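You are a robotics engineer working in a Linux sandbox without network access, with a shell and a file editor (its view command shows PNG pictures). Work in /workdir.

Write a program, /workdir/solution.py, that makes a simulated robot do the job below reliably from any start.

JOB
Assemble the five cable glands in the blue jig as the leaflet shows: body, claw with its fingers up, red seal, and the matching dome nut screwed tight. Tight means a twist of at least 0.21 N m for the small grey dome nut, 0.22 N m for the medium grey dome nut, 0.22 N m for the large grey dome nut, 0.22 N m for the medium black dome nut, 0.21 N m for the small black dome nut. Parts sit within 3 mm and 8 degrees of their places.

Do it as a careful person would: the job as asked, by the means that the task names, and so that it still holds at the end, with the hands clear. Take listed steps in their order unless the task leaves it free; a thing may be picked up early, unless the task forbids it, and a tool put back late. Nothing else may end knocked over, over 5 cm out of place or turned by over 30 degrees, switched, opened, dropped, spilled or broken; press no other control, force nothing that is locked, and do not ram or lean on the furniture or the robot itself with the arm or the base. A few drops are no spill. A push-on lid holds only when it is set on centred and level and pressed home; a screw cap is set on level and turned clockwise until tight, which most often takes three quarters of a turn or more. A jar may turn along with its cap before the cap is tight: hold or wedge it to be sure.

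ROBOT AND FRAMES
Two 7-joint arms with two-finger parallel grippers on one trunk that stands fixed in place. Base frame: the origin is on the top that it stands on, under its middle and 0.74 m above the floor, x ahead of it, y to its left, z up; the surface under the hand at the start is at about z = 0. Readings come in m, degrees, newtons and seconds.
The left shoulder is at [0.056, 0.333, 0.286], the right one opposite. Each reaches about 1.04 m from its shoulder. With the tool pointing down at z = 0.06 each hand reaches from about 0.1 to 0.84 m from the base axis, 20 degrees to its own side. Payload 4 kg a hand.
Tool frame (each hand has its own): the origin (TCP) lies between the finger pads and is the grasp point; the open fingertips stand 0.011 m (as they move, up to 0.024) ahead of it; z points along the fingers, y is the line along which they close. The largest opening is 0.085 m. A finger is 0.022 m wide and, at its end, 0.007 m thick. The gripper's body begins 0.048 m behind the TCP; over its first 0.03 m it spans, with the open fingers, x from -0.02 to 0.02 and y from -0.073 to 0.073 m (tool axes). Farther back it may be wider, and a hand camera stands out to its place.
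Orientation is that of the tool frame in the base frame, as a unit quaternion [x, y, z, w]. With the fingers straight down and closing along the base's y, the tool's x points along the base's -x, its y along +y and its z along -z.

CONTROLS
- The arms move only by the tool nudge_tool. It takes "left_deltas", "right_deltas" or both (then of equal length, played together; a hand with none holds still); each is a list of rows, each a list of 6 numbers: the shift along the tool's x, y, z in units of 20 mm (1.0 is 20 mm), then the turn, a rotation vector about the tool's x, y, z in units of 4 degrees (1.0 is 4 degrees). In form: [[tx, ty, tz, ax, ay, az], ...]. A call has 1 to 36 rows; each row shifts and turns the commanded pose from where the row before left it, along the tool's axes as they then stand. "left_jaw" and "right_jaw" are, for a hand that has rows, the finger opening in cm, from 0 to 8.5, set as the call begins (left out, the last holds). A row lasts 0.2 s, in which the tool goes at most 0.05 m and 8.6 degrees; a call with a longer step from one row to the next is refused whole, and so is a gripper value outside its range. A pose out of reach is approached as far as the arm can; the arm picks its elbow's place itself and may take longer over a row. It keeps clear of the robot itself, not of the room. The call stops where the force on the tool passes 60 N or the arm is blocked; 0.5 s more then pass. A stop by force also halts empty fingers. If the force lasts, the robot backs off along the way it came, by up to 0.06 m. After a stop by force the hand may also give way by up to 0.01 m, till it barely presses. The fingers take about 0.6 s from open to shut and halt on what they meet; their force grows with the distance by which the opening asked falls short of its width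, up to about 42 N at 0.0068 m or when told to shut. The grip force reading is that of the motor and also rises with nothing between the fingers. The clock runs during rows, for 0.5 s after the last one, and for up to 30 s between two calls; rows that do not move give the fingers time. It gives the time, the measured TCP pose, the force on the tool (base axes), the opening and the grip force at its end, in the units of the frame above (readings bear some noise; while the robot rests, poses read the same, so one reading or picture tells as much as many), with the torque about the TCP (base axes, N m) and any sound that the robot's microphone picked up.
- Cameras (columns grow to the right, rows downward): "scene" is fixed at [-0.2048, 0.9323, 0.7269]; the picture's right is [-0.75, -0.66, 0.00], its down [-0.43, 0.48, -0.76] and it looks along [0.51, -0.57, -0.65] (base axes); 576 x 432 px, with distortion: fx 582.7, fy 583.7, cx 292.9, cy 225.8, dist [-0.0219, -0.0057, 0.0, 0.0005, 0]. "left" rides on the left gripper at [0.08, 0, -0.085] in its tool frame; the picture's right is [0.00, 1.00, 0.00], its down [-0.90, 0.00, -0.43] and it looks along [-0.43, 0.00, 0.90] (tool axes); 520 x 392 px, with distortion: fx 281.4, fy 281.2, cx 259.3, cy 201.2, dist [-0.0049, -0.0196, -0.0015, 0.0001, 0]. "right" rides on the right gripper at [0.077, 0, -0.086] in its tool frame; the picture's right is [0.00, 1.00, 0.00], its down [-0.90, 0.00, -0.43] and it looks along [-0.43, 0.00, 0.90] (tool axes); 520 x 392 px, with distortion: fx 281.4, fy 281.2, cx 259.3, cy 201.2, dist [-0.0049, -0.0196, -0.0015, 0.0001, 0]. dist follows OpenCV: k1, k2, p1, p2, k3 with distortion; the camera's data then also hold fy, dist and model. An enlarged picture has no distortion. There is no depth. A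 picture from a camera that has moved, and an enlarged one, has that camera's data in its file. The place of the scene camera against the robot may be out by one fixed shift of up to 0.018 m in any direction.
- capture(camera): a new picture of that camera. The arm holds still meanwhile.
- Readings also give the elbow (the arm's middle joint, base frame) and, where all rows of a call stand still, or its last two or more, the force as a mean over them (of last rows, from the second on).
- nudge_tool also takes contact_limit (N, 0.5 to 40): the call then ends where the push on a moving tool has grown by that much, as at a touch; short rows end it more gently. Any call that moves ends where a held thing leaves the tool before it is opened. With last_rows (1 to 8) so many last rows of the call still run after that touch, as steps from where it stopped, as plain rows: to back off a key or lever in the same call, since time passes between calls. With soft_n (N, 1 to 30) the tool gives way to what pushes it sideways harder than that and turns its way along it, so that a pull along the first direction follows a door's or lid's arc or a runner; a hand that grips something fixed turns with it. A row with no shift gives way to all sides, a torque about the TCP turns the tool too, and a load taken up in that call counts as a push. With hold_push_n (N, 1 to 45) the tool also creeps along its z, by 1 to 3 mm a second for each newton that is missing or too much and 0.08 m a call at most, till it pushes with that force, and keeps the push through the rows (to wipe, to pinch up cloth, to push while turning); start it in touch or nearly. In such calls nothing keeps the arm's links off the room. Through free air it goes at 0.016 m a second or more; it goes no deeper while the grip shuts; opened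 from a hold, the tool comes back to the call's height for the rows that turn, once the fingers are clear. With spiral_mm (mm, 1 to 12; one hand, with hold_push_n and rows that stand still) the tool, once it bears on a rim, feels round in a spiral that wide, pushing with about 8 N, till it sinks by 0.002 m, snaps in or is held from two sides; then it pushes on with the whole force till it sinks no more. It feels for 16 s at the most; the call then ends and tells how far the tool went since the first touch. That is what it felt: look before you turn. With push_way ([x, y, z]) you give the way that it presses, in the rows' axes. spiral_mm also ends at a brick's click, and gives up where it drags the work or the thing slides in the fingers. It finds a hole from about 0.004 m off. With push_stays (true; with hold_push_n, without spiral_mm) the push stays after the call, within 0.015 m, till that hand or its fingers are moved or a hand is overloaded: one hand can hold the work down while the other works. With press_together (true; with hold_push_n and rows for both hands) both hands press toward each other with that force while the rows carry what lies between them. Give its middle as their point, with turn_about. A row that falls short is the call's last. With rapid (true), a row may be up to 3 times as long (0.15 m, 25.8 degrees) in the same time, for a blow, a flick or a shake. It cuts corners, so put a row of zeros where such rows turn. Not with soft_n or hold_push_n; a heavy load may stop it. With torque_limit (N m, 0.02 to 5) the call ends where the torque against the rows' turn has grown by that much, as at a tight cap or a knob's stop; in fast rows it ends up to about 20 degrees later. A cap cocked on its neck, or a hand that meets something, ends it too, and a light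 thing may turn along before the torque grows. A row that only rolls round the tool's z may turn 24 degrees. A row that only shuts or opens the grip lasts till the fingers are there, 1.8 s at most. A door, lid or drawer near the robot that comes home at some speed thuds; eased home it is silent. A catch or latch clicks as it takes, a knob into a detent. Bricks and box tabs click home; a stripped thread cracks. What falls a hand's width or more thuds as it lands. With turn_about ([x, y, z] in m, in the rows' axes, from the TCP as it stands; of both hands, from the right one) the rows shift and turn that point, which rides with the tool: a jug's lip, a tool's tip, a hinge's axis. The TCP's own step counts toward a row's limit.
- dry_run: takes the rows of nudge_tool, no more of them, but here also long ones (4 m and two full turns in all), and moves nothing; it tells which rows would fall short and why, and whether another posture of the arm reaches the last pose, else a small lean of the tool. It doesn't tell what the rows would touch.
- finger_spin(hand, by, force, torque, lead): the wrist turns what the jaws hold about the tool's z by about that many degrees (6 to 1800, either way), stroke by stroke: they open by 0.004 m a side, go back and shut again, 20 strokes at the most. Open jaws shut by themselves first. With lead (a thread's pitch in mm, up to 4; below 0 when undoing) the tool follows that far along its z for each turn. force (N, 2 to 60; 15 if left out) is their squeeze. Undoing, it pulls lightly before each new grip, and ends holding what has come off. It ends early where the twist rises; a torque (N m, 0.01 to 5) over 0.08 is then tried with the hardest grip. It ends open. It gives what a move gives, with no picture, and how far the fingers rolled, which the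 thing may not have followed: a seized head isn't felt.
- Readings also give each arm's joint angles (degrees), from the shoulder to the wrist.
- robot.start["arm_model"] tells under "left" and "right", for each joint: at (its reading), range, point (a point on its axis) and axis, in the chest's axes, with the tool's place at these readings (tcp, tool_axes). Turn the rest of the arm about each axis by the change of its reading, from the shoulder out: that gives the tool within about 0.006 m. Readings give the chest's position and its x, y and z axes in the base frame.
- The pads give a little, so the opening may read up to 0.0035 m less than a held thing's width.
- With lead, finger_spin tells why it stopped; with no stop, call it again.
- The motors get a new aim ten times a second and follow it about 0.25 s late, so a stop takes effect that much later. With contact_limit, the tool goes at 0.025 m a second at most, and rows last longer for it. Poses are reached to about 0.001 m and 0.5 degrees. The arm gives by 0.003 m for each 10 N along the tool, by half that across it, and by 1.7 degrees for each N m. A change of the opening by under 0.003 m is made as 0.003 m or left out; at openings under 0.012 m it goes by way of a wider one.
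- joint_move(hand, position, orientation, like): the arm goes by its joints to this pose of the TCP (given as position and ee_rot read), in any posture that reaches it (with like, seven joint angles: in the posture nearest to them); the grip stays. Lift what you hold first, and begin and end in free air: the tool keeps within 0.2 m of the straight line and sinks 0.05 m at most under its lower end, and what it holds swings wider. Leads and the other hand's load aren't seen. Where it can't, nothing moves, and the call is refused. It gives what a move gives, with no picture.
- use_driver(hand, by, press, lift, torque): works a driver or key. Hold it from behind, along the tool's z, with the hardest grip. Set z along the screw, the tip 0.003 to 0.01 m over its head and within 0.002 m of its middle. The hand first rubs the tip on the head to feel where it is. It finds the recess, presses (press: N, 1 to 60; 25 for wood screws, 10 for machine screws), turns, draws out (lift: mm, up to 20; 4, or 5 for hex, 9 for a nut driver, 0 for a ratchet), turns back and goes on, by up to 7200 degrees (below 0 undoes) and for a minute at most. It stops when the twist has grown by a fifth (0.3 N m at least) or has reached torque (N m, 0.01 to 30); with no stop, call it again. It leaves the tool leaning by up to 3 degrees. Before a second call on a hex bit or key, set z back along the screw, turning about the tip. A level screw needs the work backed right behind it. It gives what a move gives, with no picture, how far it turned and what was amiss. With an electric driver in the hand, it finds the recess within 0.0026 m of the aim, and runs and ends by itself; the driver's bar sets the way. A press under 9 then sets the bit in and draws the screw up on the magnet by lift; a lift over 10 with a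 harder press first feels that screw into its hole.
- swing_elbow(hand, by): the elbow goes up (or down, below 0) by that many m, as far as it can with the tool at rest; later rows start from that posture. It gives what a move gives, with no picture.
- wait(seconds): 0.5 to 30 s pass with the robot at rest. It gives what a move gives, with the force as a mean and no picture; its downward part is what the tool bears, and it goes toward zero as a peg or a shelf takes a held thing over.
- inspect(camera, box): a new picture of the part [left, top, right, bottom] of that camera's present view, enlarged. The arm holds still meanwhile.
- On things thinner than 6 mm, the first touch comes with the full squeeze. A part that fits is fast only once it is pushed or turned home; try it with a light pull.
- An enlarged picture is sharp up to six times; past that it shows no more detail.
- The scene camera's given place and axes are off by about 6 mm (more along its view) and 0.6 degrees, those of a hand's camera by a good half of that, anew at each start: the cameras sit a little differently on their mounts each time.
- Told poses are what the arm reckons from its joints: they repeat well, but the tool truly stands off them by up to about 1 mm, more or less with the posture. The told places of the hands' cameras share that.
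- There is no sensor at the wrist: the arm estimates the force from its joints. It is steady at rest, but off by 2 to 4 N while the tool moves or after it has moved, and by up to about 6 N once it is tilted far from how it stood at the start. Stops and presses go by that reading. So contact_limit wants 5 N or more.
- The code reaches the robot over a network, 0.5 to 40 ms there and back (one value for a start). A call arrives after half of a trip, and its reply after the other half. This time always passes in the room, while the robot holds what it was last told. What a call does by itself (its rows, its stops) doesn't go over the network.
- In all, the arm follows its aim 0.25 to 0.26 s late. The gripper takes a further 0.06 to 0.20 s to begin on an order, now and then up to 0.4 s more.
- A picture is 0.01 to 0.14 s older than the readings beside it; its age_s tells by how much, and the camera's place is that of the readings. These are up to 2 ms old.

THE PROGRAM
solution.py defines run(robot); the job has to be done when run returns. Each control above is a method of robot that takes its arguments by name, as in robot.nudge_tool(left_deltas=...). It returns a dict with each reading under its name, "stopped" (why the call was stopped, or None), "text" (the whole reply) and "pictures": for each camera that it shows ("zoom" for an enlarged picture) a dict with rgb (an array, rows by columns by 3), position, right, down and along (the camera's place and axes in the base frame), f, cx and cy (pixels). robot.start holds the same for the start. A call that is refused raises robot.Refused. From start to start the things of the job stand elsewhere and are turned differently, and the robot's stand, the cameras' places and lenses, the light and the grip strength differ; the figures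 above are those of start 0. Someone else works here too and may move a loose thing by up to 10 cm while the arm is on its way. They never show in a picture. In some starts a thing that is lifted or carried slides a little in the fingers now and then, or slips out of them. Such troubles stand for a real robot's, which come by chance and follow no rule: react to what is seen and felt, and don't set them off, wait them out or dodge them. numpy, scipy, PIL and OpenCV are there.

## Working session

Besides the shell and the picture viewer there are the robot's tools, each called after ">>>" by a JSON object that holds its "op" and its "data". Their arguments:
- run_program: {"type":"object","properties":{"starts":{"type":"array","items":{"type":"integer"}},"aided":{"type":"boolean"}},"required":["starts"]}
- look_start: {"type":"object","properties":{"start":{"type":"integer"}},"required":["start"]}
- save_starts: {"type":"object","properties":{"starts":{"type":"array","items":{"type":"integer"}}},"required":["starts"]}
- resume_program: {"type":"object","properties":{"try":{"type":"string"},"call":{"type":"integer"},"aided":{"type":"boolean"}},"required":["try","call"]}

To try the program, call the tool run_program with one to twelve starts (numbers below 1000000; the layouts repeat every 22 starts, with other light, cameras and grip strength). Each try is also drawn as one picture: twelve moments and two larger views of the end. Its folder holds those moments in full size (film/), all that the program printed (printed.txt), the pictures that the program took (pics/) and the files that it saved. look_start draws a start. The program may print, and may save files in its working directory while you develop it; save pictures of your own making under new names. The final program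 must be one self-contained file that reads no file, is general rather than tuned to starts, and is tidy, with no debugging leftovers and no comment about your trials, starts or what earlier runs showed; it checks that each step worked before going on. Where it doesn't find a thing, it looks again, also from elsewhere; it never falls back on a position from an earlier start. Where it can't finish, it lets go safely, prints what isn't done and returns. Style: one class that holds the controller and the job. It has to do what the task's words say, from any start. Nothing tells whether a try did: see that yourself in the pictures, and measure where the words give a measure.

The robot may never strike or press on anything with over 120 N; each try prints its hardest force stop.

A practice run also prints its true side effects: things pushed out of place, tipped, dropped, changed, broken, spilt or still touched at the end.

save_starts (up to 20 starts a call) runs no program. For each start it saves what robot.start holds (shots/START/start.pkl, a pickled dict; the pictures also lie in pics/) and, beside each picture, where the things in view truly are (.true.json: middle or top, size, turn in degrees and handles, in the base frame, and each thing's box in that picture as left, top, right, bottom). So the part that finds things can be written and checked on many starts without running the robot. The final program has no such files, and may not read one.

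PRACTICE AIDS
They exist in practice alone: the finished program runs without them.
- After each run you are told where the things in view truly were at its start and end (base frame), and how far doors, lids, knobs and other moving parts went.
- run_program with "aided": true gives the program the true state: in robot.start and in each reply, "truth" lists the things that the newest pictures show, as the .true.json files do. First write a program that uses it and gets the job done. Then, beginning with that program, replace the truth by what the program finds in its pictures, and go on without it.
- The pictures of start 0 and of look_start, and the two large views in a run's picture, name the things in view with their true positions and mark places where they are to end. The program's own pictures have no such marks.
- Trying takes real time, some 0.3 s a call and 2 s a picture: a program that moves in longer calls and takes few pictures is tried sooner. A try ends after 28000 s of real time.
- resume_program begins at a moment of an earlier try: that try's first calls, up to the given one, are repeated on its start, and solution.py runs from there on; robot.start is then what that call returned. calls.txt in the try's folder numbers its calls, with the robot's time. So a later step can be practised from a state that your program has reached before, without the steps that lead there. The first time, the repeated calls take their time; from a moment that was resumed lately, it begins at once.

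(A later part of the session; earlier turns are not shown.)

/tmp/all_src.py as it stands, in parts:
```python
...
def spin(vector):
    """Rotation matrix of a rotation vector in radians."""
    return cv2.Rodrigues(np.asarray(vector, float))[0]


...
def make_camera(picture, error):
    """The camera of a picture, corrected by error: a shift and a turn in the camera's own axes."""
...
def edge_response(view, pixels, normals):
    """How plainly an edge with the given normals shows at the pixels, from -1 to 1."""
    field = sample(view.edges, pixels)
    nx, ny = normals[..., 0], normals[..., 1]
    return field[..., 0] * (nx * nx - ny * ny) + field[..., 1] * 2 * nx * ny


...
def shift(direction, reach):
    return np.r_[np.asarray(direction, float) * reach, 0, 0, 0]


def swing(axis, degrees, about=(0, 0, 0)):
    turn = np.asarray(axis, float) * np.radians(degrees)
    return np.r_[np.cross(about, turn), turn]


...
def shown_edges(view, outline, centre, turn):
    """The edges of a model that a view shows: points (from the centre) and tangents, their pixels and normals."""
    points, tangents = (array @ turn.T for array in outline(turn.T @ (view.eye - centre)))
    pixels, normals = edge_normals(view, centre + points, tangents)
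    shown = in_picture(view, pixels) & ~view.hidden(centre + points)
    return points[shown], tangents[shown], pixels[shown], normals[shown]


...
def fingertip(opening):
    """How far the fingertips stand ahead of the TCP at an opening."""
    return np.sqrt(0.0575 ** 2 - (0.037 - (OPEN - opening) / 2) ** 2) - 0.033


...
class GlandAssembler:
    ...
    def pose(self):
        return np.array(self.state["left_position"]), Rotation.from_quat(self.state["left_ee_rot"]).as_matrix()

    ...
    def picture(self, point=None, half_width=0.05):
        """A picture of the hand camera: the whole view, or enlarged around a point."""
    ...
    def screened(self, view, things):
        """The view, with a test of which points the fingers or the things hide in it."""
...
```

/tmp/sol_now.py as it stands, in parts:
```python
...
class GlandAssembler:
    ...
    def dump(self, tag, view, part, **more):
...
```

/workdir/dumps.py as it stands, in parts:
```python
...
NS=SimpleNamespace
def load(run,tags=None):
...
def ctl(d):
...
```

```bash
cd /workdir; sed -n 300,600p src/f_job.py; cat note.py exp.py dumps.py
```

```text
    def take_hold(self, part, width):
        """Shuts the fingers on a part and notes how it shows between them. Returns whether it is held."""
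        self.grip(width - SQUEEZE[part.kind])
        position, turn = self.pose()
        askew = np.cross(part.turn[:, 2], turn[:, 1]) * -(part.turn[:, 2] @ turn[:, 1])
        middle = middle_of(part) - turn[:, 1] * ((middle_of(part) - position) @ turn[:, 1])
        part.turn = spin(askew) @ part.turn
        part.centre = middle - HEIGHT[part.kind] / 2 * part.turn[:, 2]
        view = self.view_of(part, self.things())
        freedoms = level_freedoms(part, 0.003, 6 if tilt_of(part.turn) < 5 else 30)
        centre, rotation, score = fit([view], outline_of(part), part.centre, part.turn, freedoms)
        self.note("  grip", "%.1f" % ((self.state["left_grip_width"] - width) * 1000), self.state["left_gripper_force"], "%.2f" % score, (centre - part.centre) @ turn[:, :2] * 1000)
        self.dump("grip", view, part, fitted=(centre, rotation, score))
        loose = any(part is stray for stray in self.strays)
        if not -0.0035 < self.state["left_grip_width"] - width < (0.01 if loose else 0.0025) or score < (0.15 if loose else 0.3):
            return False
        part.trace = traced(view, outline_of(part, 0.0005), centre, rotation)
        part.look = turn.T @ (centre - position), turn.T @ rotation
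        part.grasp = part.look[0] + turn.T @ (part.centre - centre) * [1, 0, 1], part.look[1]
        part.width, part.slid = max(width, self.state["left_grip_width"]), 0.0
        self.parts, self.held = without(self.parts, part), part
        return True

    def track(self, others=()):
        """Looks how far the held part has slid in the fingers and allows for that. Returns None where it is gone."""
        part = self.held
        position, turn = self.pose()
        part.centre, part.turn = position + turn @ part.look[0], turn @ part.look[1]
        if self.state["left_grip_width"] < self.opening + 0.0008:
            return None
        view = self.view_of(part, others)
        self.dump("track", view, part, others=[(o.kind, o.size, o.centre, o.turn) for o in others])
        pitch = swing(turn[:, 1], 25, position + turn[:, 2] * (fingertip(part.width) - 0.004) - part.centre)
        across, along = shift(turn[:, 0], 0.006), shift(turn[:, 2], 0.007)
        nearby = np.array([across, along, pitch] + [swing(part.turn[:, 2], 20)] * (part.kind == "body")) * 0.08
        best = fit([view], lambda eye: part.trace, part.centre, part.turn, nearby)
        for sweep in ([along], [along, pitch], [across, along, pitch]):
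            if best[2] < 0.7:
                centre, rotation, _ = fit([view], lambda eye: part.trace, part.centre, part.turn, sweep)
                other = fit([view], lambda eye: part.trace, centre, rotation, nearby)
                best = other if other[2] > best[2] + 0.05 else best
        centre, rotation, score = best
        slide = np.linalg.norm(centre - part.centre + skin(part.kind, part.size) @ (rotation - part.turn).T, axis=1).max()
        self.note("  track", "%.2f" % score, "%.1f" % (slide * 1000), *([(centre - part.centre) @ turn * 1000, Rotation.from_matrix(rotation @ part.turn.T).as_rotvec(degrees=True) @ turn, "w %.1f" % ((self.state["left_grip_width"] - part.width) * 1000)] if slide > 0.001 or score < 0.5 else []))
        if score < 0.4:
            slide = 0.005
        elif slide < 0.001:
            slide = 0.0
        else:
            look = turn.T @ (centre - position), turn.T @ rotation
            part.grasp, part.look = (part.grasp[0] + look[0] - part.look[0], look[1]), look
        part.centre, part.turn, part.slid = position + turn @ part.grasp[0], turn @ part.grasp[1], part.slid + slide
        return slide

    def carry_height(self):
        tops = [part.centre[2] + HEIGHT[part.kind] for pocket in self.pockets for part in pocket.stack]
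        return max([HEIGHT["body"]] + tops) + 0.012

    def carry(self, position, turn):
        """Takes the held part to a pose, low over the other things. Returns why it stopped short, or None."""
        hull = self.hull()
        lowest = (self.aim[0] + hull[:, :3] @ self.aim[1].T)[:, 2].min()
        start = self.aim[0] + max(self.carry_height() - lowest, 0) * UP
        for extra, pace in product((0, 0.04, 0.1, 0.2), (1, 0.3, 3)):
            lifted = start + extra * UP, self.aim[1]
            way = arc(lifted, (position + extra * UP, turn), pace) or [lifted]
            gaps = self.clearance(*stacked(way), hull)
            if np.isfinite(joints_for(*stacked(way))[1]).all() and gaps.min() > min(0.008, gaps[0] - 0.001, gaps[-1] - 0.001):
                self.note("  carry", extra, pace, len(way), "gap %.3f" % gaps.min())
                return self.follow(between(self.aim, lifted, 0.02) + way + between(way[-1], (position, turn)))
        self.note("  carry by joints")
        return self.move(start + 0.06 * UP, step=0.02) or self.fly(position + 0.06 * UP, turn) or self.move(position)

    def release(self):
        part, self.held = self.held, None
        self.grip(part.width + 0.01)
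        self.rise()

    def mislay(self, part):
        """Notes that a part is somewhere near its last place, in an unknown attitude."""
        self.note("  MISLAID", part.kind, part.size, part.centre, self.state["stopped"])
        self.held, self.parts, self.strays = None, without(self.parts, part), without(self.strays, part) + [part]

    def set_down(self):
        """Puts the held part on a free spot of the table."""
        part = self.held
        for _ in range(5):
            position, turn = self.plan_rest(part) or (self.aim[0] * [1, 1, 0], self.aim[1])
            trouble = self.carry(position + self.carry_height() * UP, turn)
            slide = self.track()
            if slide is None:
                return self.mislay(part)
            if not trouble and slide < 0.002:
                break
        left = self.lower(position * [1, 1, 0] + (position[2] - 0.0005) * UP, self.carry_height())
        slide = self.track()
        self.release()
        if slide is None or slide > 0.003 or left > 0.004 or tilt_of(part.turn) > 5 or any(part is stray for stray in self.strays):
            return self.mislay(part)
        part.centre, part.turn = part.centre * [1, 1, 0], yawed(np.degrees(np.arctan2(part.turn[1, 0], part.turn[0, 0])))
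        self.parts.append(part)

    def aside(self, position, turn, support):
        """A place near a tool pose from which the camera looks as straight down on the support as it can."""
        offset = (position + turn @ self.mount.eye - support.centre) * [1, 1, 0]
        places = position - offset * np.linspace(0.8, 0, 7)[:, None]
        far_edge = support.centre * [1, 1, 0] + 0.03 * UP + (girth(support) + 0.008) * unit(offset)
        cut_off = project(self.mount, (far_edge - places) @ turn)[:, 1] < 5
        cost = self.strain([(place, turn) for place in places], self.held.width, rises=(0,))
        return places[int(np.argmin(np.minimum(cost, 99) - np.arange(7)[::-1] / 2 + 20 * cut_off))]

    def insert(self, pocket):
        """Puts the held part in its place in the pocket and lets go, or else sets it down."""
        part = self.held
        support = {"body": pocket, "seal": pocket.stack and pocket.stack[-1]}.get(part.kind) or pocket.stack[0]
        for _ in range(4):
            strain, rotation = self.plan_seat(part, part.grasp, pocket)
            if not np.isfinite(strain) or part.slid > 0.0025:
                break
            position, turn = tool_pose(part.grasp, support.centre * [1, 1, 0] + self.carry_height() * UP, rotation)
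            trouble = self.carry(self.aside(position, turn, support), turn)
            slide = self.track()
            if slide is None:
                return self.mislay(part)
            if trouble or slide:
                continue
            self.note("  aside", "%.0f" % np.degrees(np.arccos(unit(self.aim[0] + turn @ self.mount.eye - support.centre - 0.03 * UP)[2])))
            if self.refine(support, self.view_of(support, [pocket, part] + pocket.stack), 0.002) < 0.45 and not pocket.in_doubt:
                pocket.in_doubt = True
                break
            foot = support.centre * [1, 1, 0] + (SEAT[part.kind] + DROP[part.kind]) * UP
            position, turn = tool_pose(part.grasp, foot, rotation)
            self.move(position + (self.carry_height() - foot[2]) * UP, turn)
            self.lower(position, MOUTH[part.kind] - foot[2] + (0.015 if part.kind in HEXAGONAL else 0.005))
            slide = self.track([pocket] + pocket.stack)
            if slide is None or part.centre[2] < MOUTH[part.kind] - 0.001 and (tilt_of(part.turn) < 8 or part.kind == "nut"):
                self.release()
                part.centre, part.turn = foot - DROP[part.kind] * UP, rotation
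                return pocket.stack.append(part) if self.seated(part, pocket) else self.mislay(part)
            pocket.in_doubt = True
        return self.set_down()

    def seated(self, part, pocket):
        """Whether a slanting picture shows a part level in its place."""
        view = self.view_of(part, [pocket] + pocket.stack)
        centre, _, level = fit([view], outline_of(part), part.centre, part.turn, level_freedoms(part, 0.003))
        _, turn, leaning = fit([view], outline_of(part), part.centre, part.turn,
                               level_freedoms(part, 0.004)[:2] + [swing((1, 0, 0), 10), swing((0, 1, 0), 10)])
        self.note("  seated", part.kind, part.size, "%.2f" % level, (centre - part.centre) @ self.aim[1][:, :2] * 1000, "tilt %.1f" % tilt_of(turn), "%.2f" % leaning)
        return level > 0.45 and np.linalg.norm(centre - part.centre) < 0.0023 and (tilt_of(turn) < 6 or leaning < level + 0.02)

    # ---- screwing

    def plan_stroke(self, pocket, nut):
        """Lean, starting yaw and sweep of the best clockwise stroke on the nut's flats, or None."""
        flat = np.degrees(np.arctan2(nut.turn[1, 0], nut.turn[0, 0])) + 90
        yaws = flat - np.arange(0, 360, 10)
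        options = []
        for lean in (0, 12, -12, 18, -18, 24, -24):
            poses = [tool_pose(grasp_of(nut, yaw, lean), nut.centre * [1, 1, 0] + (SEAT["nut"] - 0.006) * UP, nut.turn)
                     for yaw in yaws]
            cost = self.strain(poses, grip_width(nut) * 1.155 + 0.008, pocket.stack, rises=(0,))
            for first, sweep in product(range(0, 36, 6), (60, 120, 180)):
                worst = np.roll(cost, -first)[:sweep // 10 + 1].max()
                options.append((worst + 300 / sweep + (lean / 15) ** 2, lean, yaws[first], sweep))
        best = min(options)
        self.note("  stroke", best)
        return best[1:] if np.isfinite(best[0]) else None

    def tighten(self, pocket):
        """Screws the nut down, stroke by stroke, until two strokes in a row end at the twist. Returns whether so."""
        nut = pocket.stack[-1]
        plan = self.plan_stroke(pocket, nut)
        if not plan:
            return False
        lean, first, sweep = plan
        clear = grip_width(nut) * 1.155 + 0.008
        grasp, turned, stops = grasp_of(nut, 0, lean), 0.0, 0
        grasp = grasp[0], facing(0, lean).T

        def pose_at(yaw):
            foot = nut.centre * [1, 1, 0] + (SEAT["nut"] - PITCH * min(turned, TRAVEL) / 360) * UP
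            return tool_pose(grasp, foot, yawed(yaw))

        def swept(start, end, step):
            count = int(abs(end - start) / (step if lean == 0 else min(step, 8)) + 0.999)
            return [pose_at(yaw) for yaw in np.linspace(start, end, count + 1)]

        position, turn = pose_at(first)
        self.grip(clear)
        self.fly(position + HOVER * UP, turn)
        self.lower(position, 0.025)
        start = first
        while stops < 2 and turned < 2 * TRAVEL:
            self.grip(grip_width(nut) - SQUEEZE["nut"])
            width = self.state["left_grip_width"] - grip_width(nut)
            options = {"hold_push_n": 5} if turned < 180 else {}
            step = 4 if stops else 8 if turned + sweep > TRAVEL - 180 or turned < 180 else 16
            stopped = self.follow(swept(start, first - sweep, step)[1:], torque_limit=TWIST, **options)
            end = first - sweep / 2 + wrap(yaw_of(self.pose()[1]) - first + sweep / 2)
            turned += start - end
            stops = stops + 1 if stopped else 0
            self.note("  turn", round(turned), "w %.1f" % (width * 1000), "z %.1f" % ((self.pose()[0] - pose_at(end)[0])[2] * 1000), (self.pose()[0] - pose_at(end)[0])[:2] * 1000, self.state["left_contact_force"], self.state["left_ft_torque"][2], stopped and stopped[:40])
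            if options:
                self.aim = self.pose()
            self.grip(clear)
            start = end + 60 * ((first + 3 - end) // 60)
            if stops < 2:
                self.follow(swept(end, start, 22))
                self.aim = (self.aim[0] + self.pose()[0]) / 2, self.aim[1]
        self.rise()
        nut.centre[2], nut.turn = SEAT["nut"] - PITCH * TRAVEL / 360, yawed(end - 90)
        return self.seated(nut, pocket) and stops == 2

    # ---- the whole job

    def takes(self, pocket, part):
        """Whether a part is what the pocket needs next."""
        return (pocket.size, KINDS[len(pocket.stack):][:1]) == (part.size, (part.kind,)) and (
            part.kind not in HEXAGONAL or part.black == pocket.black)

    def make_room(self, part):
        """Moves the nearest other loose part away from one that the fingers can't get at."""
        others = sorted(without(self.parts, part), key=lambda other: np.linalg.norm(other.centre - part.centre))
        for other in others[:2]:
            plan = np.linalg.norm(other.centre - part.centre) < 0.09 and self.plan_grasp(other)
            if plan:
                self.clutter.append((middle_of(part)[:2], 0.02, 0.0))
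                return self.pick(other, plan) and self.set_down()
        return None

    def recover(self, part):
        """One step toward having a mislaid part in its place or upright on the table."""
        points = [middle_of(part)] + sorted(self.lookouts(), key=lambda point: np.linalg.norm(point - part.centre))
        if any(self.examine(part, point) for point in points):
            self.parts = [other for other in self.parts if np.linalg.norm(middle_of(other) - middle_of(part)) > 0.008]
            seats = [(pocket.centre + SEAT[part.kind] * UP, pocket.stack) for pocket in self.pockets if self.takes(pocket, part)]
            for foot, group in seats + [(part.centre * [1, 1, 0], self.parts)]:
                if tilt_of(part.turn) < 6 and np.linalg.norm(part.centre - foot) < 0.0025:
                    part.centre[2], part.turn = foot[2], yawed(np.degrees(np.arctan2(part.turn[1, 0], part.turn[0, 0])))
                    group.append(part)
                    self.note("RECOVERED", part.kind, part.size, part.centre)
                    break
            else:
                plan = self.plan_rescue(part)
                if not plan:
                    self.make_room(part)
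                elif self.pick(part, plan):
                    self.set_down()
                return
        self.strays = without(self.strays, part)

    def advance(self, pocket):
        """One try at the next step for a pocket."""
        if pocket.in_doubt and pocket.stack:
            part = pocket.stack[-1]
            if self.face(middle_of(part), 0.16, slant=30) and not self.seated(part, pocket):
                self.mislay(pocket.stack.pop())
            pocket.in_doubt = False
        elif len(pocket.stack) == len(KINDS):
            pocket.tight = self.tighten(pocket)
            self.note("TIGHT", pocket.size, pocket.black, pocket.tight)
        else:
            kind = KINDS[len(pocket.stack)]
            wanted = SimpleNamespace(kind=kind, size=pocket.size, black=pocket.black and kind in HEXAGONAL,
                                     centre=pocket.centre, turn=np.eye(3))
            part = self.locate(wanted)
            plan = part and self.plan_grasp(part, pocket)
            if not part:
                pocket.tries += TRIES // 3
                self.mislay(wanted)
            elif not plan:
                self.make_room(part)
            elif self.pick(part, plan):
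                self.insert(pocket) if plan.direct else self.set_down()
            self.note("STEP", kind, pocket.size, pocket.black, len(pocket.stack) > KINDS.index(kind))

    def assemble(self):
        self.park_right_arm()
        self.find_jig()
        self.calibrate()
        self.survey()
        self.work()
        self.rise(0.08)

    def work(self):
        rescues = 0
        while True:
            unfinished = [pocket for pocket in self.pockets if not pocket.tight and pocket.tries < TRIES]
            if self.strays and rescues < 8:
                rescues += 1
                self.recover(self.strays[-1])
            elif unfinished:
                rescues, self.strays = 0, []
                pocket = min(unfinished, key=lambda pocket: (len(pocket.stack) % len(KINDS), -pocket.size))
                pocket.tries += 1
                self.advance(pocket)
            else:
                break


    def note(self, *items):
        with open("log.txt", "a") as f:
            print("%.0f" % self.state["t"], *[np.round(i, 4 if i.size and np.abs(i).max() < 0.9 and i.size > 3 else 2 if i.size and np.abs(i).max() > 0.9 else 3).tolist() if isinstance(i, (np.ndarray, np.floating)) else i for i in items], file=f)

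    def dump(self, tag, view, part, **more):
        import pickle
        if view is None or not hasattr(view, "picture"):
            return
        keep = lambda t: SimpleNamespace(kind=t.kind, size=t.size, black=t.black, centre=t.centre.copy(), turn=t.turn.copy())
        picture = dict(view.picture)
        picture["rgb"] = cv2.imencode(".png", np.asarray(picture["rgb"], np.uint8))[1]
        with open("views.pkl", "ab") as f:
            pickle.dump(dict(tag=tag, t=self.state["t"], part=dict(vars(part)), picture=picture, error=self.camera_error, state={k: v for k, v in self.state.items() if k.startswith("left")},
                             things=[keep(t) for t in self.things()], jig=self.jig, boards=self.boards, clutter=self.clutter, **more), f)


def run(robot):
    GlandAssembler(robot).assemble()
from dev import *
import pickle
NS=SimpleNamespace
def load(run,tags=None):
    out=[]
    if not os.path.exists(f'/workdir/runs/{run}/views.pkl'): return out
    with open(f'/workdir/runs/{run}/views.pkl','rb') as f:
        while True:
            try: d=pickle.load(f)
            except EOFError: break
            d=NS(**d); d.run=run
            if tags is None or d.tag in tags: out.append(d)
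    return out
def pic(d):
    p=dict(d.picture); p['rgb']=cv2.imdecode(p['rgb'],1); return p
def ctl(d):
    g=GlandAssembler.__new__(GlandAssembler); g.state=dict(d.state,t=d.t); g.jig=d.jig; g.boards=d.boards; g.clutter=d.clutter; g.camera_error=d.error
    g.note=lambda *a:None; g.dump=lambda *a,**k:None; g.held=None
    g.pockets=[t for t in d.things if t.kind=='pocket']; 
    for k in g.pockets: k.stack=[]
    g.parts=[]
    for t in d.things:
        if t.kind=='pocket': continue
        k=[k for k in g.pockets if np.linalg.norm((k.centre-t.centre)[:2])<0.006 and t.centre[2]>0.003]
        (k[0].stack if k else g.parts).append(t)
    g.picture=lambda *a,**k: make_view(pic(d),d.error)
    return g
def tile(ims,cols,f='/tmp/m.png',s=1):
    ims=[cv2.resize(np.asarray(i,'u1'),None,fx=s,fy=s,interpolation=cv2.INTER_AREA) for i in ims]
    while len(ims)%cols: ims.append(ims[0]*0)
    Image.fromarray(np.vstack([np.hstack(ims[i:i+cols]) for i in range(0,len(ims),cols)])).save(f)
def label(im,text):
    im=np.ascontiguousarray(im); cv2.putText(im,text,(3,18),0,0.6,(0,0,0),4); cv2.putText(im,text,(3,18),0,0.6,(255,255,0),1); return im
```

```bash
cd /workdir; cat dev.py e18.py; echo ------; cat e19.py; echo -----; cat e21.py; cat sm.sh; cat mock.py | head -80; ls runs | tail -30; ls runs/024_start38 | head; ls runs/024_start38/pics | head -5
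```

```text
import glob, json, re, os, sys
import numpy as np
from PIL import Image
open('/tmp/all_src.py','w').write(''.join(open(f).read() for f in sorted(glob.glob('/workdir/src/[a-f]_*.py')))); exec(compile(open('/tmp/all_src.py').read(), '/tmp/all_src.py', 'exec'))
def loadpic(f):
    p=json.load(open(f.replace('.png','.json'))); p['rgb']=np.array(Image.open(f).convert('RGB')); return p
def truth(s):
    out=[]
    for f in glob.glob(f'/workdir/shots/{s%22}/pics/*.true.json'):
        for t in json.load(open(f))['things']:
            n=t['name']
            if not any(k in n for k in ('gland body','claw','seal','dome nut')): continue
            kind='body' if 'body' in n else 'claw' if 'claw' in n else 'seal' if 'seal' in n else 'nut'
            c=np.array(t['centre'][:2])
            if any(np.linalg.norm(c-o.xy)<0.005 for o in out): continue
            out.append(SimpleNamespace(kind=kind,size=['small','medium','large'].index(n.split()[0]),black='black' in n,xy=c,yaw=t['yaw']))
    return out
def overlay(view, pts, s=2, gain=1.0):
    im=cv2.resize(np.clip(view.rgb*gain,0,255).astype('u1'),None,fx=s,fy=s,interpolation=cv2.INTER_CUBIC)
    cols=[(0,255,0),(255,255,0),(0,255,255),(255,0,255),(255,128,0)]
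    for i,C in enumerate(pts):
        for u in (project(view,C)+0.5)*s-0.5:
            if np.all(np.abs(u)<5000): cv2.circle(im,(int(round(u[0])),int(round(u[1]))),1,cols[i%5],-1)
    return im
def model_points(view,kind,size,c,turn,step=0.001):
    return c+contour(kind,size,turn.T@(view.eye-c),step)[0]@turn.T
from mont import mont
from dumps import *
rows=[]
for run in sys.argv[2:]:
    for d in load(run,('grip','track')):
        g=ctl(d); P,R=g.pose(); part=NS(**d.part)
        if d.tag=='grip':
            g0=d; v=g.screened(g.picture(),without(g.things())); c,r,_=d.fitted; look=R.T@(c-P),R.T@r; prev=0; continue
        v=g.screened(g.picture(),[NS(kind=k,size=z,centre=c,turn=t) for k,z,c,t in d.others])
        c0,r0=P+R@look[0],R@look[1]; tr=lambda eye:part.trace
        pitch=swing(R[:,1],20,P+R[:,2]*(fingertip(part.width)-0.004)-c0); along=shift(R[:,2],0.008); across=shift(R[:,0],0.006)
        near=np.array([across,along,pitch])*0.08
        def sc(c,r):
            _,_,px,n=shown_edges(v,tr,c,r); return edge_response(v,px,n).mean() if len(px) else 0
        res=[fit([v],tr,c0,r0,near)]+[fit([v],tr,c0,r0,f) for f in ([along],[along,pitch],[across,along,pitch])]
        rows.append(dict(run=run,t=d.t,tg=g0.t,kind=part.kind,size=part.size,black=part.black,seat=bool(d.others),raw=sc(c0,r0),n=len(part.trace[0]),
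            res=[(s,(c-c0)@R*1000,Rotation.from_matrix(r@r0.T).as_rotvec(degrees=True)@R[:,1]) for c,r,s in res]))
pickle.dump(rows,open(sys.argv[1],'wb'))
------
import pickle,numpy as np
R=pickle.load(open('/tmp/a.pkl','rb'))+pickle.load(open('/tmp/b.pkl','rb')); print(len(R))
for r in R:
    n,a,p,x=r['res']
    if abs(a[1][2])>1.0 or n[0]<0.4:
        print(r['run'][9:],'%4.0f'%r['t'],r['kind'],r['size'],'b'*r['black'],'S'*r['seat'],'null %.2f | z %.2f %.1f | zp %.2f %.1f %.0f | xzp %.2f %.1f %.1f %.0f'%(n[0],a[0],a[1][2],p[0],p[1][2],p[2],x[0],x[1][0],x[1][2],x[2]))
-----
from dumps import *
ims=[]
for a in sys.argv[1:]:
    s,t=a.split(':'); D=load('024_start'+s,('grip','track'))
    i=min((i for i,d in enumerate(D) if d.tag=='track'),key=lambda i:abs(D[i].t-float(t))); g0=[d for d in D[:i] if d.tag=='grip'][-1]; d=D[i]
    P0,R0=ctl(g0).pose(); c,r,_=g0.fitted; look=R0.T@(c-P0),R0.T@r
    for x in (g0,d):
        g=ctl(x); P,R=g.pose(); v=g.picture(); pts=P+R@look[0]+d.part['trace'][0]@(R@look[1]).T
        ims.append(label(overlay(v,[pts],1,1.2)[20:340,100:420],a))
tile(ims,6,s=0.85)
#!/bin/sh
for d in runs/$1_start*; do echo "$(basename $d): tight $(grep -c 'TIGHT.*True$' $d/log.txt) fail $(grep -c 'STEP.*False$' $d/log.txt) setdown $(grep -c 'set down' $d/log.txt) mislaid $(grep -c MISLAID $d/log.txt) slips $(grep -c 'left the tool' $d/log.txt) rescue $(grep -c rescue $d/log.txt) t $(tail -1 $d/log.txt | cut -d' ' -f1)"; done
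"""Kinematic stand-in for the robot with vision replaced by the truth; only for catching logic errors."""
import sys, json, glob, time, os, traceback
import numpy as np
from types import SimpleNamespace as NS
from scipy.spatial.transform import Rotation as Rot
import dev
S={}; exec(compile(open('/workdir/solution.py').read(),'/workdir/solution.py','exec'),S); globals().update({k:v for k,v in S.items() if not k.startswith('__')})
JIG=json.load(open('/workdir/jigs.json'))
def layout(s):
    J=np.r_[JIG[str(s)],0]; P=[NS(kind=t.kind,size=t.size,black=t.black,centre=np.r_[t.xy,0],turn=yawed(t.yaw)) for t in dev.truth(s)]
    if os.path.exists(f'/workdir/layouts/{s}.json'):
        P=[NS(kind=k,size=z,black=b,centre=np.r_[x,y,0],turn=yawed(a)) for k,z,b,x,y,a in json.load(open(f'/workdir/layouts/{s}.json'))]
    rng=np.random.default_rng(s)
    for kind in HEIGHT:
        need=[(z,b and kind in HEXAGONAL) for z,b,_ in POCKETS]
        for p in P:
            if p.kind==kind: need.remove((p.size,p.black))
        for z,b in need:
            while True:
                c=J+[rng.uniform(-0.25,0.16),rng.uniform(-0.28,0.28),0]
                if (abs(c-J)[0]>0.08 or abs(c-J)[1]>0.24) and all(np.linalg.norm(c-p.centre)>0.06 for p in P) and robot_gap(c[None])[0]>0.04: break
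            P.append(NS(kind=kind,size=z,black=b,centre=c,turn=yawed(rng.uniform(0,60))))
    return J,P
class Robot:
    class Refused(Exception): pass
    def __init__(s,start):
        s.J,s.parts=layout(start); s.p=np.array([0.2067,0.7817,0.306]); s.R=facing(180); s.w=0.085; s.t=0; s.held=None; s.calls=0; s.pics=0; s.nut=None; s.start={}
    def reply(s,stopped=None):
        s.calls+=1
        q,c=joints_for(s.p[None],s.R[None])
        return {'t':s.t,'left_position':s.p.tolist(),'left_ee_rot':Rot.from_matrix(s.R).as_quat().tolist(),'left_grip_width':s.w,'left_gripper_force':20,'left_joint angles':q[0].tolist(),'stopped':stopped,'left_contact_force':[0,0,0],'left_ft_torque':[0,0,0],'text':''}
    def wait(s,seconds): s.t+=seconds; return s.reply()
    def pic(s):
        s.pics+=1; s.t+=0.3
        return dict(rgb=np.zeros((392,520,3),'u1')[:392,:520],position=s.p+s.R@[0.08,0,-0.085],right=s.R[:,1],down=s.R@[-0.903,0,-0.43],along=s.R@[-0.43,0,0.903],f=281.4,cx=259.3,cy=201.2)
    def capture(s,camera): return {'pictures':{'left':s.pic()}}
    def inspect(s,camera,box):
        assert 0<=box[0]<box[2]<=520 and 0<=box[1]<box[3]<=392, box
        p=s.pic(); k=520/(box[2]-box[0]); p.update(f=281.4*k,cx=(259.3-box[0])*k,cy=(201.2-box[1])*k); return {'pictures':{'zoom':p}}
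    def sync(s):
        if s.held: s.held.centre,s.held.turn=s.p+s.R@s.g[0],s.R@s.g[1]
    def joint_move(s,hand,position,orientation,like):
        s.t+=2.5
        if hand=='left': s.p,s.R=np.array(position),Rot.from_quat(orientation).as_matrix(); s.sync(); assert np.isfinite(joints_for(s.p[None],s.R[None])[1][0]),'unreachable'
        return s.reply()
    def nudge_tool(s,left_deltas,left_jaw=None,contact_limit=None,torque_limit=None,hold_push_n=None):
        assert 1<=len(left_deltas)<=36; s.t+=0.5
        if left_jaw is not None:
            w=left_jaw/100; assert 0<=w<=0.085; s.t+=0.6
            if w>s.w:
                if s.held:
                    p=s.held; on=abs(p.centre-s.J)[0]<0.01 and abs(p.centre-s.J)[1]<0.17
                    p.centre=p.centre*[1,1,0]+UP*(SEAT[p.kind] if on else 0)
                s.held=None; s.w=w
            else:
                tip=s.p+s.R[:,2]*0.02; near=[p for p in s.parts if np.linalg.norm(p.centre+UP*(TIP[p.kind]+0.004)-tip)<0.016 and w<grip_width(p)]
                if near:
                    s.held=p=max(near,key=grip_width); s.w=grip_width(p); s.g=s.R.T@(p.centre-s.p),s.R.T@p.turn
                else: s.w=w
        for r in np.array(left_deltas):
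            d,a=r[:3]*0.02,r[3:]*4
            assert np.linalg.norm(d)<=0.05 and np.linalg.norm(a)<=(24 if np.abs(r[:5]).max()<1e-5 else 8.6),r
            s.p=s.p+s.R@d; s.R=s.R@spin(np.radians(a)); s.t+=max(0.2,np.linalg.norm(d)/0.025 if contact_limit else 0); s.sync()
            if not np.isfinite(joints_for(s.p[None],s.R[None])[1][0]): print('   out of reach',s.p.round(3),joints_for(s.p[None],s.R[None])[0].round())
            if torque_limit and s.held:
                s.held.turned=getattr(s.held,'turned',0)+np.linalg.norm(a)
                if s.held.turned>1465: return s.reply('twist')
        return s.reply()
def play(start):
    r=Robot(start); G=S['GlandAssembler']
    def view(picture,error=np.zeros(6)):
        v=make_camera(picture,error); v.picture=picture; v.rgb=picture['rgb']; v.hidden=lambda p:0; return v
    S['make_view']=view
    S['fit']=lambda views,outline,centre,turn,freedoms:(views[0].hidden(centre[None]+[[0,0,0.01]]),(centre.copy(),turn.copy(),0.8))[1]
    S['traced']=lambda *a:None
    S['find_plate']=lambda v:NS(centre=r.J,turn=np.eye(3))
    S['find_parts']=lambda v:[NS(kind=p.kind,size=p.size,black=p.black,centre=p.centre.copy(),turn=p.turn.copy(),score=0.8,evidence=3,whole=True,distance=np.linalg.norm(v.eye-p.centre)) for p in r.parts if p.centre[2]<0.001 and in_picture(v,project(v,p.centre[None]),25)[0]]
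    S['find_furniture']=lambda *a:([(np.array([0.208,-0.208,-1]),np.array([0.41,0.235,0.27])),(np.array([0.176,-0.6,-1]),np.array([0.38,-0.358,0.27]))],[(r.J[:2]+[-0.018,-0.378],0.077,0.03)])
    if os.path.exists('log.txt'): os.remove('log.txt')
    t=time.time(); S['run'](r); L=open('log.txt').read()
018_start8
019_start0
019_start13
019_start21
019_start8
020_start0
020_start21
020_start8
021_start10
021_start11
021_start13
021_start15
021_start17
021_start18
021_start20
021_start9
022_start11
022_start13
022_start15
022_start9
023_start11
024_start23
024_start24
024_start25
024_start29
024_start30
024_start33
024_start34
024_start38
025_start29
calls.txt
film
film.png
log.txt
pics
printed.txt
solution.py
views.pkl
000_left.json
000_left.png
000_right.json
000_right.png
000_scene.json
```

```bash
cd /workdir; cat > e22.py <<'EOF'
from dumps import *
run='024_start25'
fs=sorted(glob.glob(f'runs/{run}/pics/*_left.json'))[:3]; print(fs)
for f in fs: print(json.load(open(f)))
print(open(f'runs/{run}/calls.txt').read()[:600])
D=load(run,('grip','track'))
for d in D[:12]:
    g=ctl(d); P,R=g.pose(); c=make_camera(d.picture,np.zeros(6))
    print(d.tag,'%.0f'%d.t,(R.T@(c.eye-P)*1000).round(2),(c.axes@R).round(4).ravel(),{k:v for k,v in d.picture.items() if k in('age_s','f','cx','cy')})
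print(d.picture.keys(), d.picture['position'], d.picture['right'])
EOF
python3 e22.py
```

```text
['runs/024_start25/pics/000_left.json', 'runs/024_start25/pics/002_left.json', 'runs/024_start25/pics/006_left.json']
{'position': [0.3323, 0.6312, 0.3722], 'right': [-0.0004, 1.0, -0.001], 'down': [0.903, 0.0009, 0.4297], 'along': [0.4297, -0.0007, -0.903], 'f': 281.4, 'cx': 259.3, 'cy': 201.2, 'fy': 281.2, 'dist': [-0.0049, -0.0196, -0.0015, 0.0001, 0], 'model': 'radial', 'age_s': 0.021}
{'position': [0.3323, 0.6312, 0.3722], 'right': [-0.0005, 1.0, -0.001], 'down': [0.903, 0.0009, 0.4297], 'along': [0.4297, -0.0007, -0.903], 'f': 281.4, 'cx': 259.3, 'cy': 201.2, 'fy': 281.2, 'dist': [-0.0049, -0.0196, -0.0015, 0.0001, 0], 'model': 'radial', 'age_s': 0.049}
{'position': [0.3782, 0.3999, 0.4902], 'right': [0.0017, -1.0, -0.002], 'down': [-0.9028, -0.0025, 0.4299], 'along': [-0.43, 0.001, -0.9028], 'f': 281.4, 'cx': 259.3, 'cy': 201.2, 'fy': 281.2, 'dist': [-0.0049, -0.0196, -0.0015, 0.0001, 0], 'model': 'radial', 'age_s': 0.041}
1 1.1 s wait
2 1.1 s capture
3 3.9 s joint_move
4 12.4 s joint_move
5 12.4 s capture
6 12.5 s inspect
7 12.7 s inspect
8 12.9 s inspect
9 16.9 s joint_move
10 16.9 s inspect
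11 17.1 s inspect
12 17.3 s inspect
13 22.3 s joint_move
14 22.3 s inspect
15 22.5 s inspect
16 22.7 s inspect
17 25.5 s joint_move
18 25.5 s inspect
19 25.6 s inspect
20 25.8 s inspect
21 30.9 s joint_move
22 30.9 s inspect
23 31.0 s inspect
24 31.2 s inspect
25 33.1 s joint_move
26 33.1 s inspect
27 33.2 s inspect
28 33.5 s inspect
29 37.5 s joint_move
30 37.5 s inspect
31 38.8 s capture
32 40.8 s joint_move
33 40.8 s in
grip 95 [ 76.    -0.57 -86.51] [-8.000e-04  1.000e+00 -7.000e-04 -9.024e-01 -1.100e-03 -4.308e-01
 -4.308e-01  2.000e-04  9.024e-01] {'f': 573.4, 'cx': 261.6, 'cy': 130.8, 'age_s': 0.028}
track 100 [ 7.609e+01  2.000e-02 -8.662e+01] [ 5.000e-04  1.000e+00 -1.300e-03 -9.031e-01 -1.000e-04 -4.294e-01
 -4.293e-01  1.400e-03  9.031e-01] {'f': 576.3, 'cx': 262.6, 'cy': 129.5, 'age_s': 0.048}
track 102 [ 76.44   0.22 -86.59] [ 1.300e-03  1.000e+00 -1.500e-03 -9.023e-01  6.000e-04 -4.311e-01
 -4.311e-01  1.800e-03  9.023e-01] {'f': 588.6, 'cx': 263.8, 'cy': 128.1, 'age_s': 0.046}
track 104 [ 76.29   0.44 -86.6 ] [-5.000e-04  1.000e+00 -5.000e-04 -9.031e-01 -6.000e-04 -4.295e-01
 -4.295e-01  2.000e-04  9.031e-01] {'f': 588.6, 'cx': 263.8, 'cy': 128.1, 'age_s': 0.042}
grip 116 [ 76.29   0.28 -87.13] [-1.000e-04  1.000e+00 -1.100e-03 -9.033e-01 -6.000e-04 -4.290e-01
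 -4.291e-01  1.000e-03  9.033e-01] {'f': 591.6, 'cx': 261.7, 'cy': 107.7, 'age_s': 0.049}
track 120 [ 76.25  -0.12 -86.82] [ 6.000e-04  1.000e+00 -1.000e-04 -9.030e-01  6.000e-04 -4.296e-01
 -4.296e-01  3.000e-04  9.030e-01] {'f': 591.6, 'cx': 259.5, 'cy': 107.7, 'age_s': 0.042}
track 123 [ 76.15  -0.13 -86.68] [-7.000e-04  1.000e+00 -1.300e-03 -9.020e-01 -1.300e-03 -4.316e-01
 -4.316e-01  8.000e-04  9.021e-01] {'f': 591.6, 'cx': 259.5, 'cy': 107.7, 'age_s': 0.038}
grip 137 [ 76.65  -0.44 -87.03] [ 4.000e-04  1.000e+00  4.000e-04 -9.017e-01  5.000e-04 -4.324e-01
 -4.324e-01 -2.000e-04  9.017e-01] {'f': 680.7, 'cx': 261.9, 'cy': 97.2, 'age_s': 0.033}
track 141 [ 75.94  -0.22 -86.62] [-2.000e-04  1.000e+00 -2.000e-03 -9.024e-01 -1.000e-03 -4.308e-01
 -4.307e-01  1.700e-03  9.025e-01] {'f': 683.4, 'cx': 264.3, 'cy': 95.5, 'age_s': 0.029}
track 144 [ 76.22  -0.36 -86.75] [ 1.000e-04  1.000e+00 -1.000e-03 -9.028e-01 -3.000e-04 -4.301e-01
 -4.301e-01  1.100e-03  9.028e-01] {'f': 683.4, 'cx': 264.3, 'cy': 95.5, 'age_s': 0.032}
grip 155 [ 76.43  -0.42 -87.18] [ 6.000e-04  1.000e+00 -1.100e-03 -9.032e-01  0.000e+00 -4.292e-01
 -4.292e-01  1.300e-03  9.032e-01] {'f': 667.3, 'cx': 263.1, 'cy': 83.6, 'age_s': 0.025}
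track 159 [ 76.67   0.2  -86.71] [-1.300e-03  1.000e+00  0.000e+00 -9.020e-01 -1.300e-03 -4.317e-01
 -4.316e-01 -6.000e-04  9.021e-01] {'f': 667.3, 'cx': 263.1, 'cy': 83.6, 'age_s': 0.044}
dict_keys(['position', 'right', 'down', 'along', 'f', 'cx', 'cy', 'age_s', 'rgb']) [0.3311 0.1959 0.176 ] [-0.4959 -0.8683  0.0014]
```

```bash
cd /workdir; cat > e18.py <<'EOF'
from dumps import *
rows=[]
for run in sys.argv[2:]:
    D=load(run,('grip','track'))
    M=[]
    for d in D:
        P,R=ctl(d).pose(); c=make_camera(d.picture,d.error); M.append(np.r_[R.T@(c.eye-P),Rotation.from_matrix(c.axes@R).as_rotvec()])
    M=np.median(M,0); me,ma=M[:3],spin(M[3:])
    for d in D:
        g=ctl(d); c=make_camera(d.picture,d.error); R=c.axes.T@ma; P=c.eye-R@me; part=NS(**d.part)
        g.pose=lambda:(P,R)
        if d.tag=='grip':
            g0=d; c,r,_=d.fitted; look=R.T@(c-P),R.T@r; prev=0; continue
        v=g.screened(g.picture(),[NS(kind=k,size=z,centre=c,turn=t) for k,z,c,t in d.others])
        c0,r0=P+R@look[0],R@look[1]; tr=lambda eye:part.trace
        pitch=swing(R[:,1],20,P+R[:,2]*(fingertip(part.width)-0.004)-c0); along=shift(R[:,2],0.008); across=shift(R[:,0],0.006)
        near=np.array([across,along,pitch])*0.08
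        def sc(c,r):
            _,_,px,n=shown_edges(v,tr,c,r); return edge_response(v,px,n).mean() if len(px) else 0
        res=[fit([v],tr,c0,r0,near)]+[fit([v],tr,c0,r0,f) for f in ([along],[along,pitch],[across,along,pitch])]
        rows.append(dict(run=run,t=d.t,tg=g0.t,kind=part.kind,size=part.size,black=part.black,seat=bool(d.others),raw=sc(c0,r0),n=len(part.trace[0]),w=d.state['left_grip_width']-g0.state['left_grip_width'],
            res=[(s,(c-c0)@R*1000,Rotation.from_matrix(r@r0.T).as_rotvec(degrees=True)@R[:,1]) for c,r,s in res]))
pickle.dump(rows,open(sys.argv[1],'wb'))
EOF
(python3 e18.py /tmp/a.pkl 024_start{23,24,25,29} & python3 e18.py /tmp/b.pkl 024_start{30,33,34,38}; wait)
cat > e19.py <<'EOF'
import pickle,numpy as np
R=pickle.load(open('/tmp/a.pkl','rb'))+pickle.load(open('/tmp/b.pkl','rb')); print(len(R))
print('raw quantiles',np.quantile([r['raw'] for r in R],[.01,.03,.1,.25,.5]).round(2))
print('along quantiles',np.quantile([abs(r['res'][1][1][2]) for r in R],[.5,.75,.9,.95]).round(2))
for r in R:
    n,a,p,x=r['res']
    if abs(a[1][2])>0.6 or r['raw']<0.45:
        print(r['run'][9:],'%4.0f'%r['t'],r['kind'],r['size'],'b'*r['black'],'S'*r['seat'],'w %.1f raw %.2f null %.2f | z %.2f %.1f | zp %.2f %.1f %.0f | xzp %.2f %.1f %.1f %.0f'%(r['w']*1000,r['raw'],n[0],a[0],a[1][2],p[0],p[1][2],p[2],x[0],x[1][0],x[1][2],x[2]))
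EOF
python3 e19.py
```

```text
518
raw quantiles [0.2  0.27 0.66 0.74 0.79]
along quantiles [0.02 0.05 0.14 0.49]
24  326 claw 0   w 0.0 raw 0.52 null 0.54 | z 0.60 -1.2 | zp 0.81 -0.7 -3 | xzp 0.81 -0.7 -0.7 -3
25  263 claw 1  S w -0.4 raw 0.22 null 0.23 | z 0.67 -3.8 | zp 0.68 -3.8 -1 | xzp 0.67 -0.7 -3.1 -1
25  402 seal 1  S w 0.0 raw -0.02 null -0.02 | z 0.88 4.9 | zp 0.89 4.7 1 | xzp 0.90 1.3 3.3 1
25  916 nut 0   w 0.0 raw 0.48 null 0.86 | z 0.53 -1.0 | zp 0.60 -1.2 -2 | xzp 0.87 1.5 -2.4 0
25  918 nut 0   w 0.0 raw 0.47 null 0.85 | z 0.52 -1.0 | zp 0.61 -1.4 -3 | xzp 0.86 1.5 -2.4 0
25  922 nut 0   w 0.0 raw 0.46 null 0.85 | z 0.51 -1.1 | zp 0.56 -1.2 -1 | xzp 0.86 1.5 -2.4 0
29  434 claw 0   w -0.5 raw 0.32 null 0.38 | z 0.75 -1.3 | zp 0.75 -1.3 0 | xzp 0.75 -0.2 -1.0 0
29  436 claw 0   w -0.5 raw 0.26 null 0.30 | z 0.78 -1.3 | zp 0.78 -1.4 0 | xzp 0.78 -0.2 -1.0 0
29  438 claw 0   w -0.5 raw 0.26 null 0.32 | z 0.78 -1.3 | zp 0.78 -1.3 0 | xzp 0.78 -0.2 -0.9 0
29  439 claw 0   w -0.5 raw 0.27 null 0.32 | z 0.78 -1.3 | zp 0.78 -1.3 0 | xzp 0.78 -0.2 -0.9 0
29  441 claw 0   w -0.5 raw 0.27 null 0.32 | z 0.79 -1.3 | zp 0.79 -1.4 0 | xzp 0.79 -0.2 -0.9 0
29  442 claw 0   w -0.5 raw 0.26 null 0.30 | z 0.78 -1.3 | zp 0.78 -1.4 0 | xzp 0.78 -0.2 -0.9 0
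29  446 claw 0   w -0.5 raw 0.39 null 0.43 | z 0.80 -1.3 | zp 0.80 -1.4 0 | xzp 0.81 -0.2 -1.0 0
33  519 claw 0   w 0.0 raw 0.33 null 0.40 | z 0.58 -1.3 | zp 0.72 -1.5 3 | xzp 0.72 0.3 -0.9 4
34  217 body 0   w 0.0 raw 0.43 null 0.57 | z 0.48 0.5 | zp 0.55 0.5 -1 | xzp 0.58 0.1 -0.3 -1
34  226 body 0   w 0.0 raw 0.42 null 0.58 | z 0.50 0.4 | zp 0.55 0.4 -2 | xzp 0.58 0.2 -0.5 -1
34  232 body 0   w 0.0 raw 0.38 null 0.54 | z 0.46 0.5 | zp 0.53 0.5 -1 | xzp 0.55 -0.2 0.1 -1
34  235 body 0   w 0.0 raw 0.35 null 0.50 | z 0.42 0.4 | zp 0.48 0.5 -1 | xzp 0.51 0.5 -0.7 -1
38  483 claw 1   w -0.3 raw 0.22 null 0.40 | z 0.44 -0.9 | zp 0.50 -1.0 2 | xzp 0.63 -1.7 0.8 1
38  485 claw 1   w -0.3 raw 0.22 null 0.45 | z 0.47 -0.8 | zp 0.54 -1.0 2 | xzp 0.68 -1.7 0.8 1
38  486 claw 1   w -0.3 raw 0.25 null 0.45 | z 0.48 -0.9 | zp 0.48 -0.8 0 | xzp 0.67 -1.7 0.9 1
38  487 claw 1   w -0.3 raw 0.22 null 0.44 | z 0.48 -0.8 | zp 0.49 -0.8 0 | xzp 0.66 -1.7 0.8 1
38  488 claw 1   w -0.3 raw 0.23 null 0.46 | z 0.48 -0.8 | zp 0.48 -0.8 0 | xzp 0.67 -1.7 0.9 1
38  492 claw 1   w -0.3 raw 0.28 null 0.44 | z 0.46 -0.7 | zp 0.53 -0.9 2 | xzp 0.64 -1.6 0.8 1
38 2009 nut 1   w 0.0 raw 0.16 null 0.18 | z 0.42 6.0 | zp 0.42 6.0 -0 | xzp 0.82 2.8 3.1 1
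38 2012 nut 1   w 0.0 raw 0.18 null 0.21 | z 0.42 6.0 | zp 0.42 6.3 -2 | xzp 0.80 2.8 3.1 1
38 2014 nut 1   w 0.0 raw 0.19 null 0.22 | z 0.44 6.0 | zp 0.44 6.0 -0 | xzp 0.80 2.8 3.1 1
38 2016 nut 1   w 0.0 raw 0.18 null 0.21 | z 0.42 6.0 | zp 0.42 6.0 -1 | xzp 0.80 2.8 3.2 1
38 2020 nut 1   w 0.0 raw 0.19 null 0.21 | z 0.45 6.0 | zp 0.45 6.0 -0 | xzp 0.81 2.8 3.1 1
```

```bash
cd /workdir; grep -n "STEP\|MISLAID\|RECOV" runs/024_start38/log.txt | head -40; cat lg.py; python3 lg.py 024_start38 150 330 'xxxx' | cut -c1-200
```

```text
22:102 STEP body 2 False True
39:130 STEP body 1 False False
53:150 STEP body 1 False True
69:171 STEP body 1 True True
89:202   MISLAID body 0 [0.292, 0.449, 0.006] None
90:202 STEP body 0 False False
119:328   MISLAID body 0 [0.403, 0.476, 0.002] None
124:341 RECOVERED body 0 [0.402, 0.475, 0.0]
138:363 STEP body 0 False True
152:384 STEP body 0 True True
164:418 STEP claw 2 False False
178:438 STEP claw 2 False True
186:450   MISLAID claw 1 [0.36, 0.268, 0.056] stopped in row 4 (left hand): the held thing left the tool; the commanded pose is now the measured one
187:450 STEP claw 1 False False
212:494   MISLAID claw 1 [0.457, 0.018, 0.012] None
301:804 STEP claw 1 False True
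306:882   MISLAID claw 1 [0.292, 0.218, 0.0] None
307:882 STEP claw 1 True False
362:1145   MISLAID claw 1 [0.292, 0.218, 0.0] None
363:1145 STEP claw 1 True False
420:1393   MISLAID claw 1 [0.292, 0.218, 0.0] None
421:1393 STEP claw 1 True False
489:1610 STEP claw 0 False False
503:1627 STEP claw 0 False True
517:1649 STEP claw 0 True True
531:1683   MISLAID seal 2 [0.407, 0.477, 0.002] None
532:1683 STEP seal 2 False False
537:1694 RECOVERED seal 2 [0.406, 0.478, 0.0]
551:1717 STEP seal 2 False True
563:1737 STEP seal 1 False False
577:1758 STEP seal 1 False True
593:1781 STEP seal 0 False True
605:1803 STEP seal 0 True False
619:1821 STEP seal 0 True True
633:1841 STEP nut 2 False True
671:2022 STEP nut 1 False False
685:2041 STEP nut 1 False True
717:2207 STEP nut 0 False True
739:2320   MISLAID nut 0 [0.199, 0.128, 0.065] stopped in row 8 (left hand): the held thing left the tool; the commanded pose is now the measured one
740:2320 STEP nut 0 True False
import sys,re
def short(l):
    l=l.replace('np.float64','').replace('np.True_','T').replace('np.False_','F').replace('score ','').replace(', ',',').replace('-0.0,','0,').replace('0.0,','0,')
    l=re.sub(r'stopped in row (\d+) \(left hand\): the (force|torque|twist).*',r'STOP\1',l); l=l.replace(' None','')
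    l=re.sub(r'(-?\d+\.\d+)',lambda m:(m.group(1) if abs(float(m.group(1)))<1 and len(m.group(1).split('.')[1])<=2 else '%.1f'%float(m.group(1)) if abs(float(m.group(1)))>=1 else '%.2f'%float(m.group(1))),l) if 'look' not in l and 'LOST' not in l and 'set down' not in l else l
    return l
f=sys.argv[1]; t0=float(sys.argv[2]) if len(sys.argv)>2 else 0; t1=float(sys.argv[3]) if len(sys.argv)>3 else 1e9; skip=sys.argv[4] if len(sys.argv)>4 else '^$'
out=''
for l in open(f'/workdir/runs/{f}/log.txt'):
    l=l.rstrip(); t=float(l.split()[0])
    if not t0<=t<=t1 or re.search(skip,l): continue
    body=short(l.split(None,1)[1].strip())[:200]
    out+=(f'\n{t:.0f} ' if not l.split(' ',1)[1].startswith(' ') else ' | ')+body
print(out)
 | seated body 1 0.72 [-0.44,-0.03] tilt 0.5 0.72
150 STEP body 1 False True
153 look body 1 [0.391,0.492] nut0:0.79 body1b:0.72 slant 1 | refine body 0.80 [0.30,0.25] | plan ('0.32',0.01,T,0) | hover 0.65 [-0.38,0.21] | lower left -0.4 [-0.11,-0.00] [0.6,-1.2,2.1] | grip -1.2
171 STEP body 1 True True
174 look body 0 [0.525,-0.009] body0:0.85 slant 9 | refine body 0.86 [-0.07,0.27] | plan ('0.96',0.01,T,-12) | hover 0.72 [-0.20,0.32] | lower left 0.3 [-0.99,0.2] [0.4,-0.2,2.5] | grip -0.4 17.8 0.66
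202 STEP body 0 False False
204 examine body 0 [0.29,0.45,0.02] [([0.29,0.44,-0.00],8,0.63),([0.29,0.45,0.03],170,0.56),([0.29,0.45,0.02],141,0.51)] | close [([0.29,0.44,-0.00],12,0.57),([0.29,0.46,-0.00],22,0.52),([0.29,0.45,0.
245 examine body 0 [0.30,0.37,0.01] [([0.29,0.29,0.0],14,0.63),([0.28,0.30,0.00],21,0.62),([0.29,0.30,0.00],18,0.61)] | close [([0.29,0.29,0.03],166,0.44),([0.29,0.30,0.00],23,0.44),([0.29,0.29,-0.01]
266 examine body 0 [0.29,0.28,0.0] [([0.29,0.30,0.0],18,0.66),([0.29,0.29,-0.0],6,0.66),([0.29,0.30,0.00],25,0.61)] | close [([0.30,0.29,0.03],167,0.46),([0.29,0.30,0.00],16,0.43),([0.29,0.29,0.0],19,
285 examine body 0 [0.29,0.51,0.0] [([0.25,0.45,0.02],103,0.56),([0.26,0.45,0.01],79,0.52),([0.29,0.43,-0.00],22,0.47)] | close [([0.29,0.45,0.03],169,0.48),([0.29,0.45,0.0],3,0.41),([0.25,0.45,0.01],
330 examine body 0 [0.40,0.48,0.02] [([0.40,0.47,-0.00],2,0.85),([0.40,0.48,0.03],165,0.77),([0.41,0.48,0.03],9,0.68)]
```

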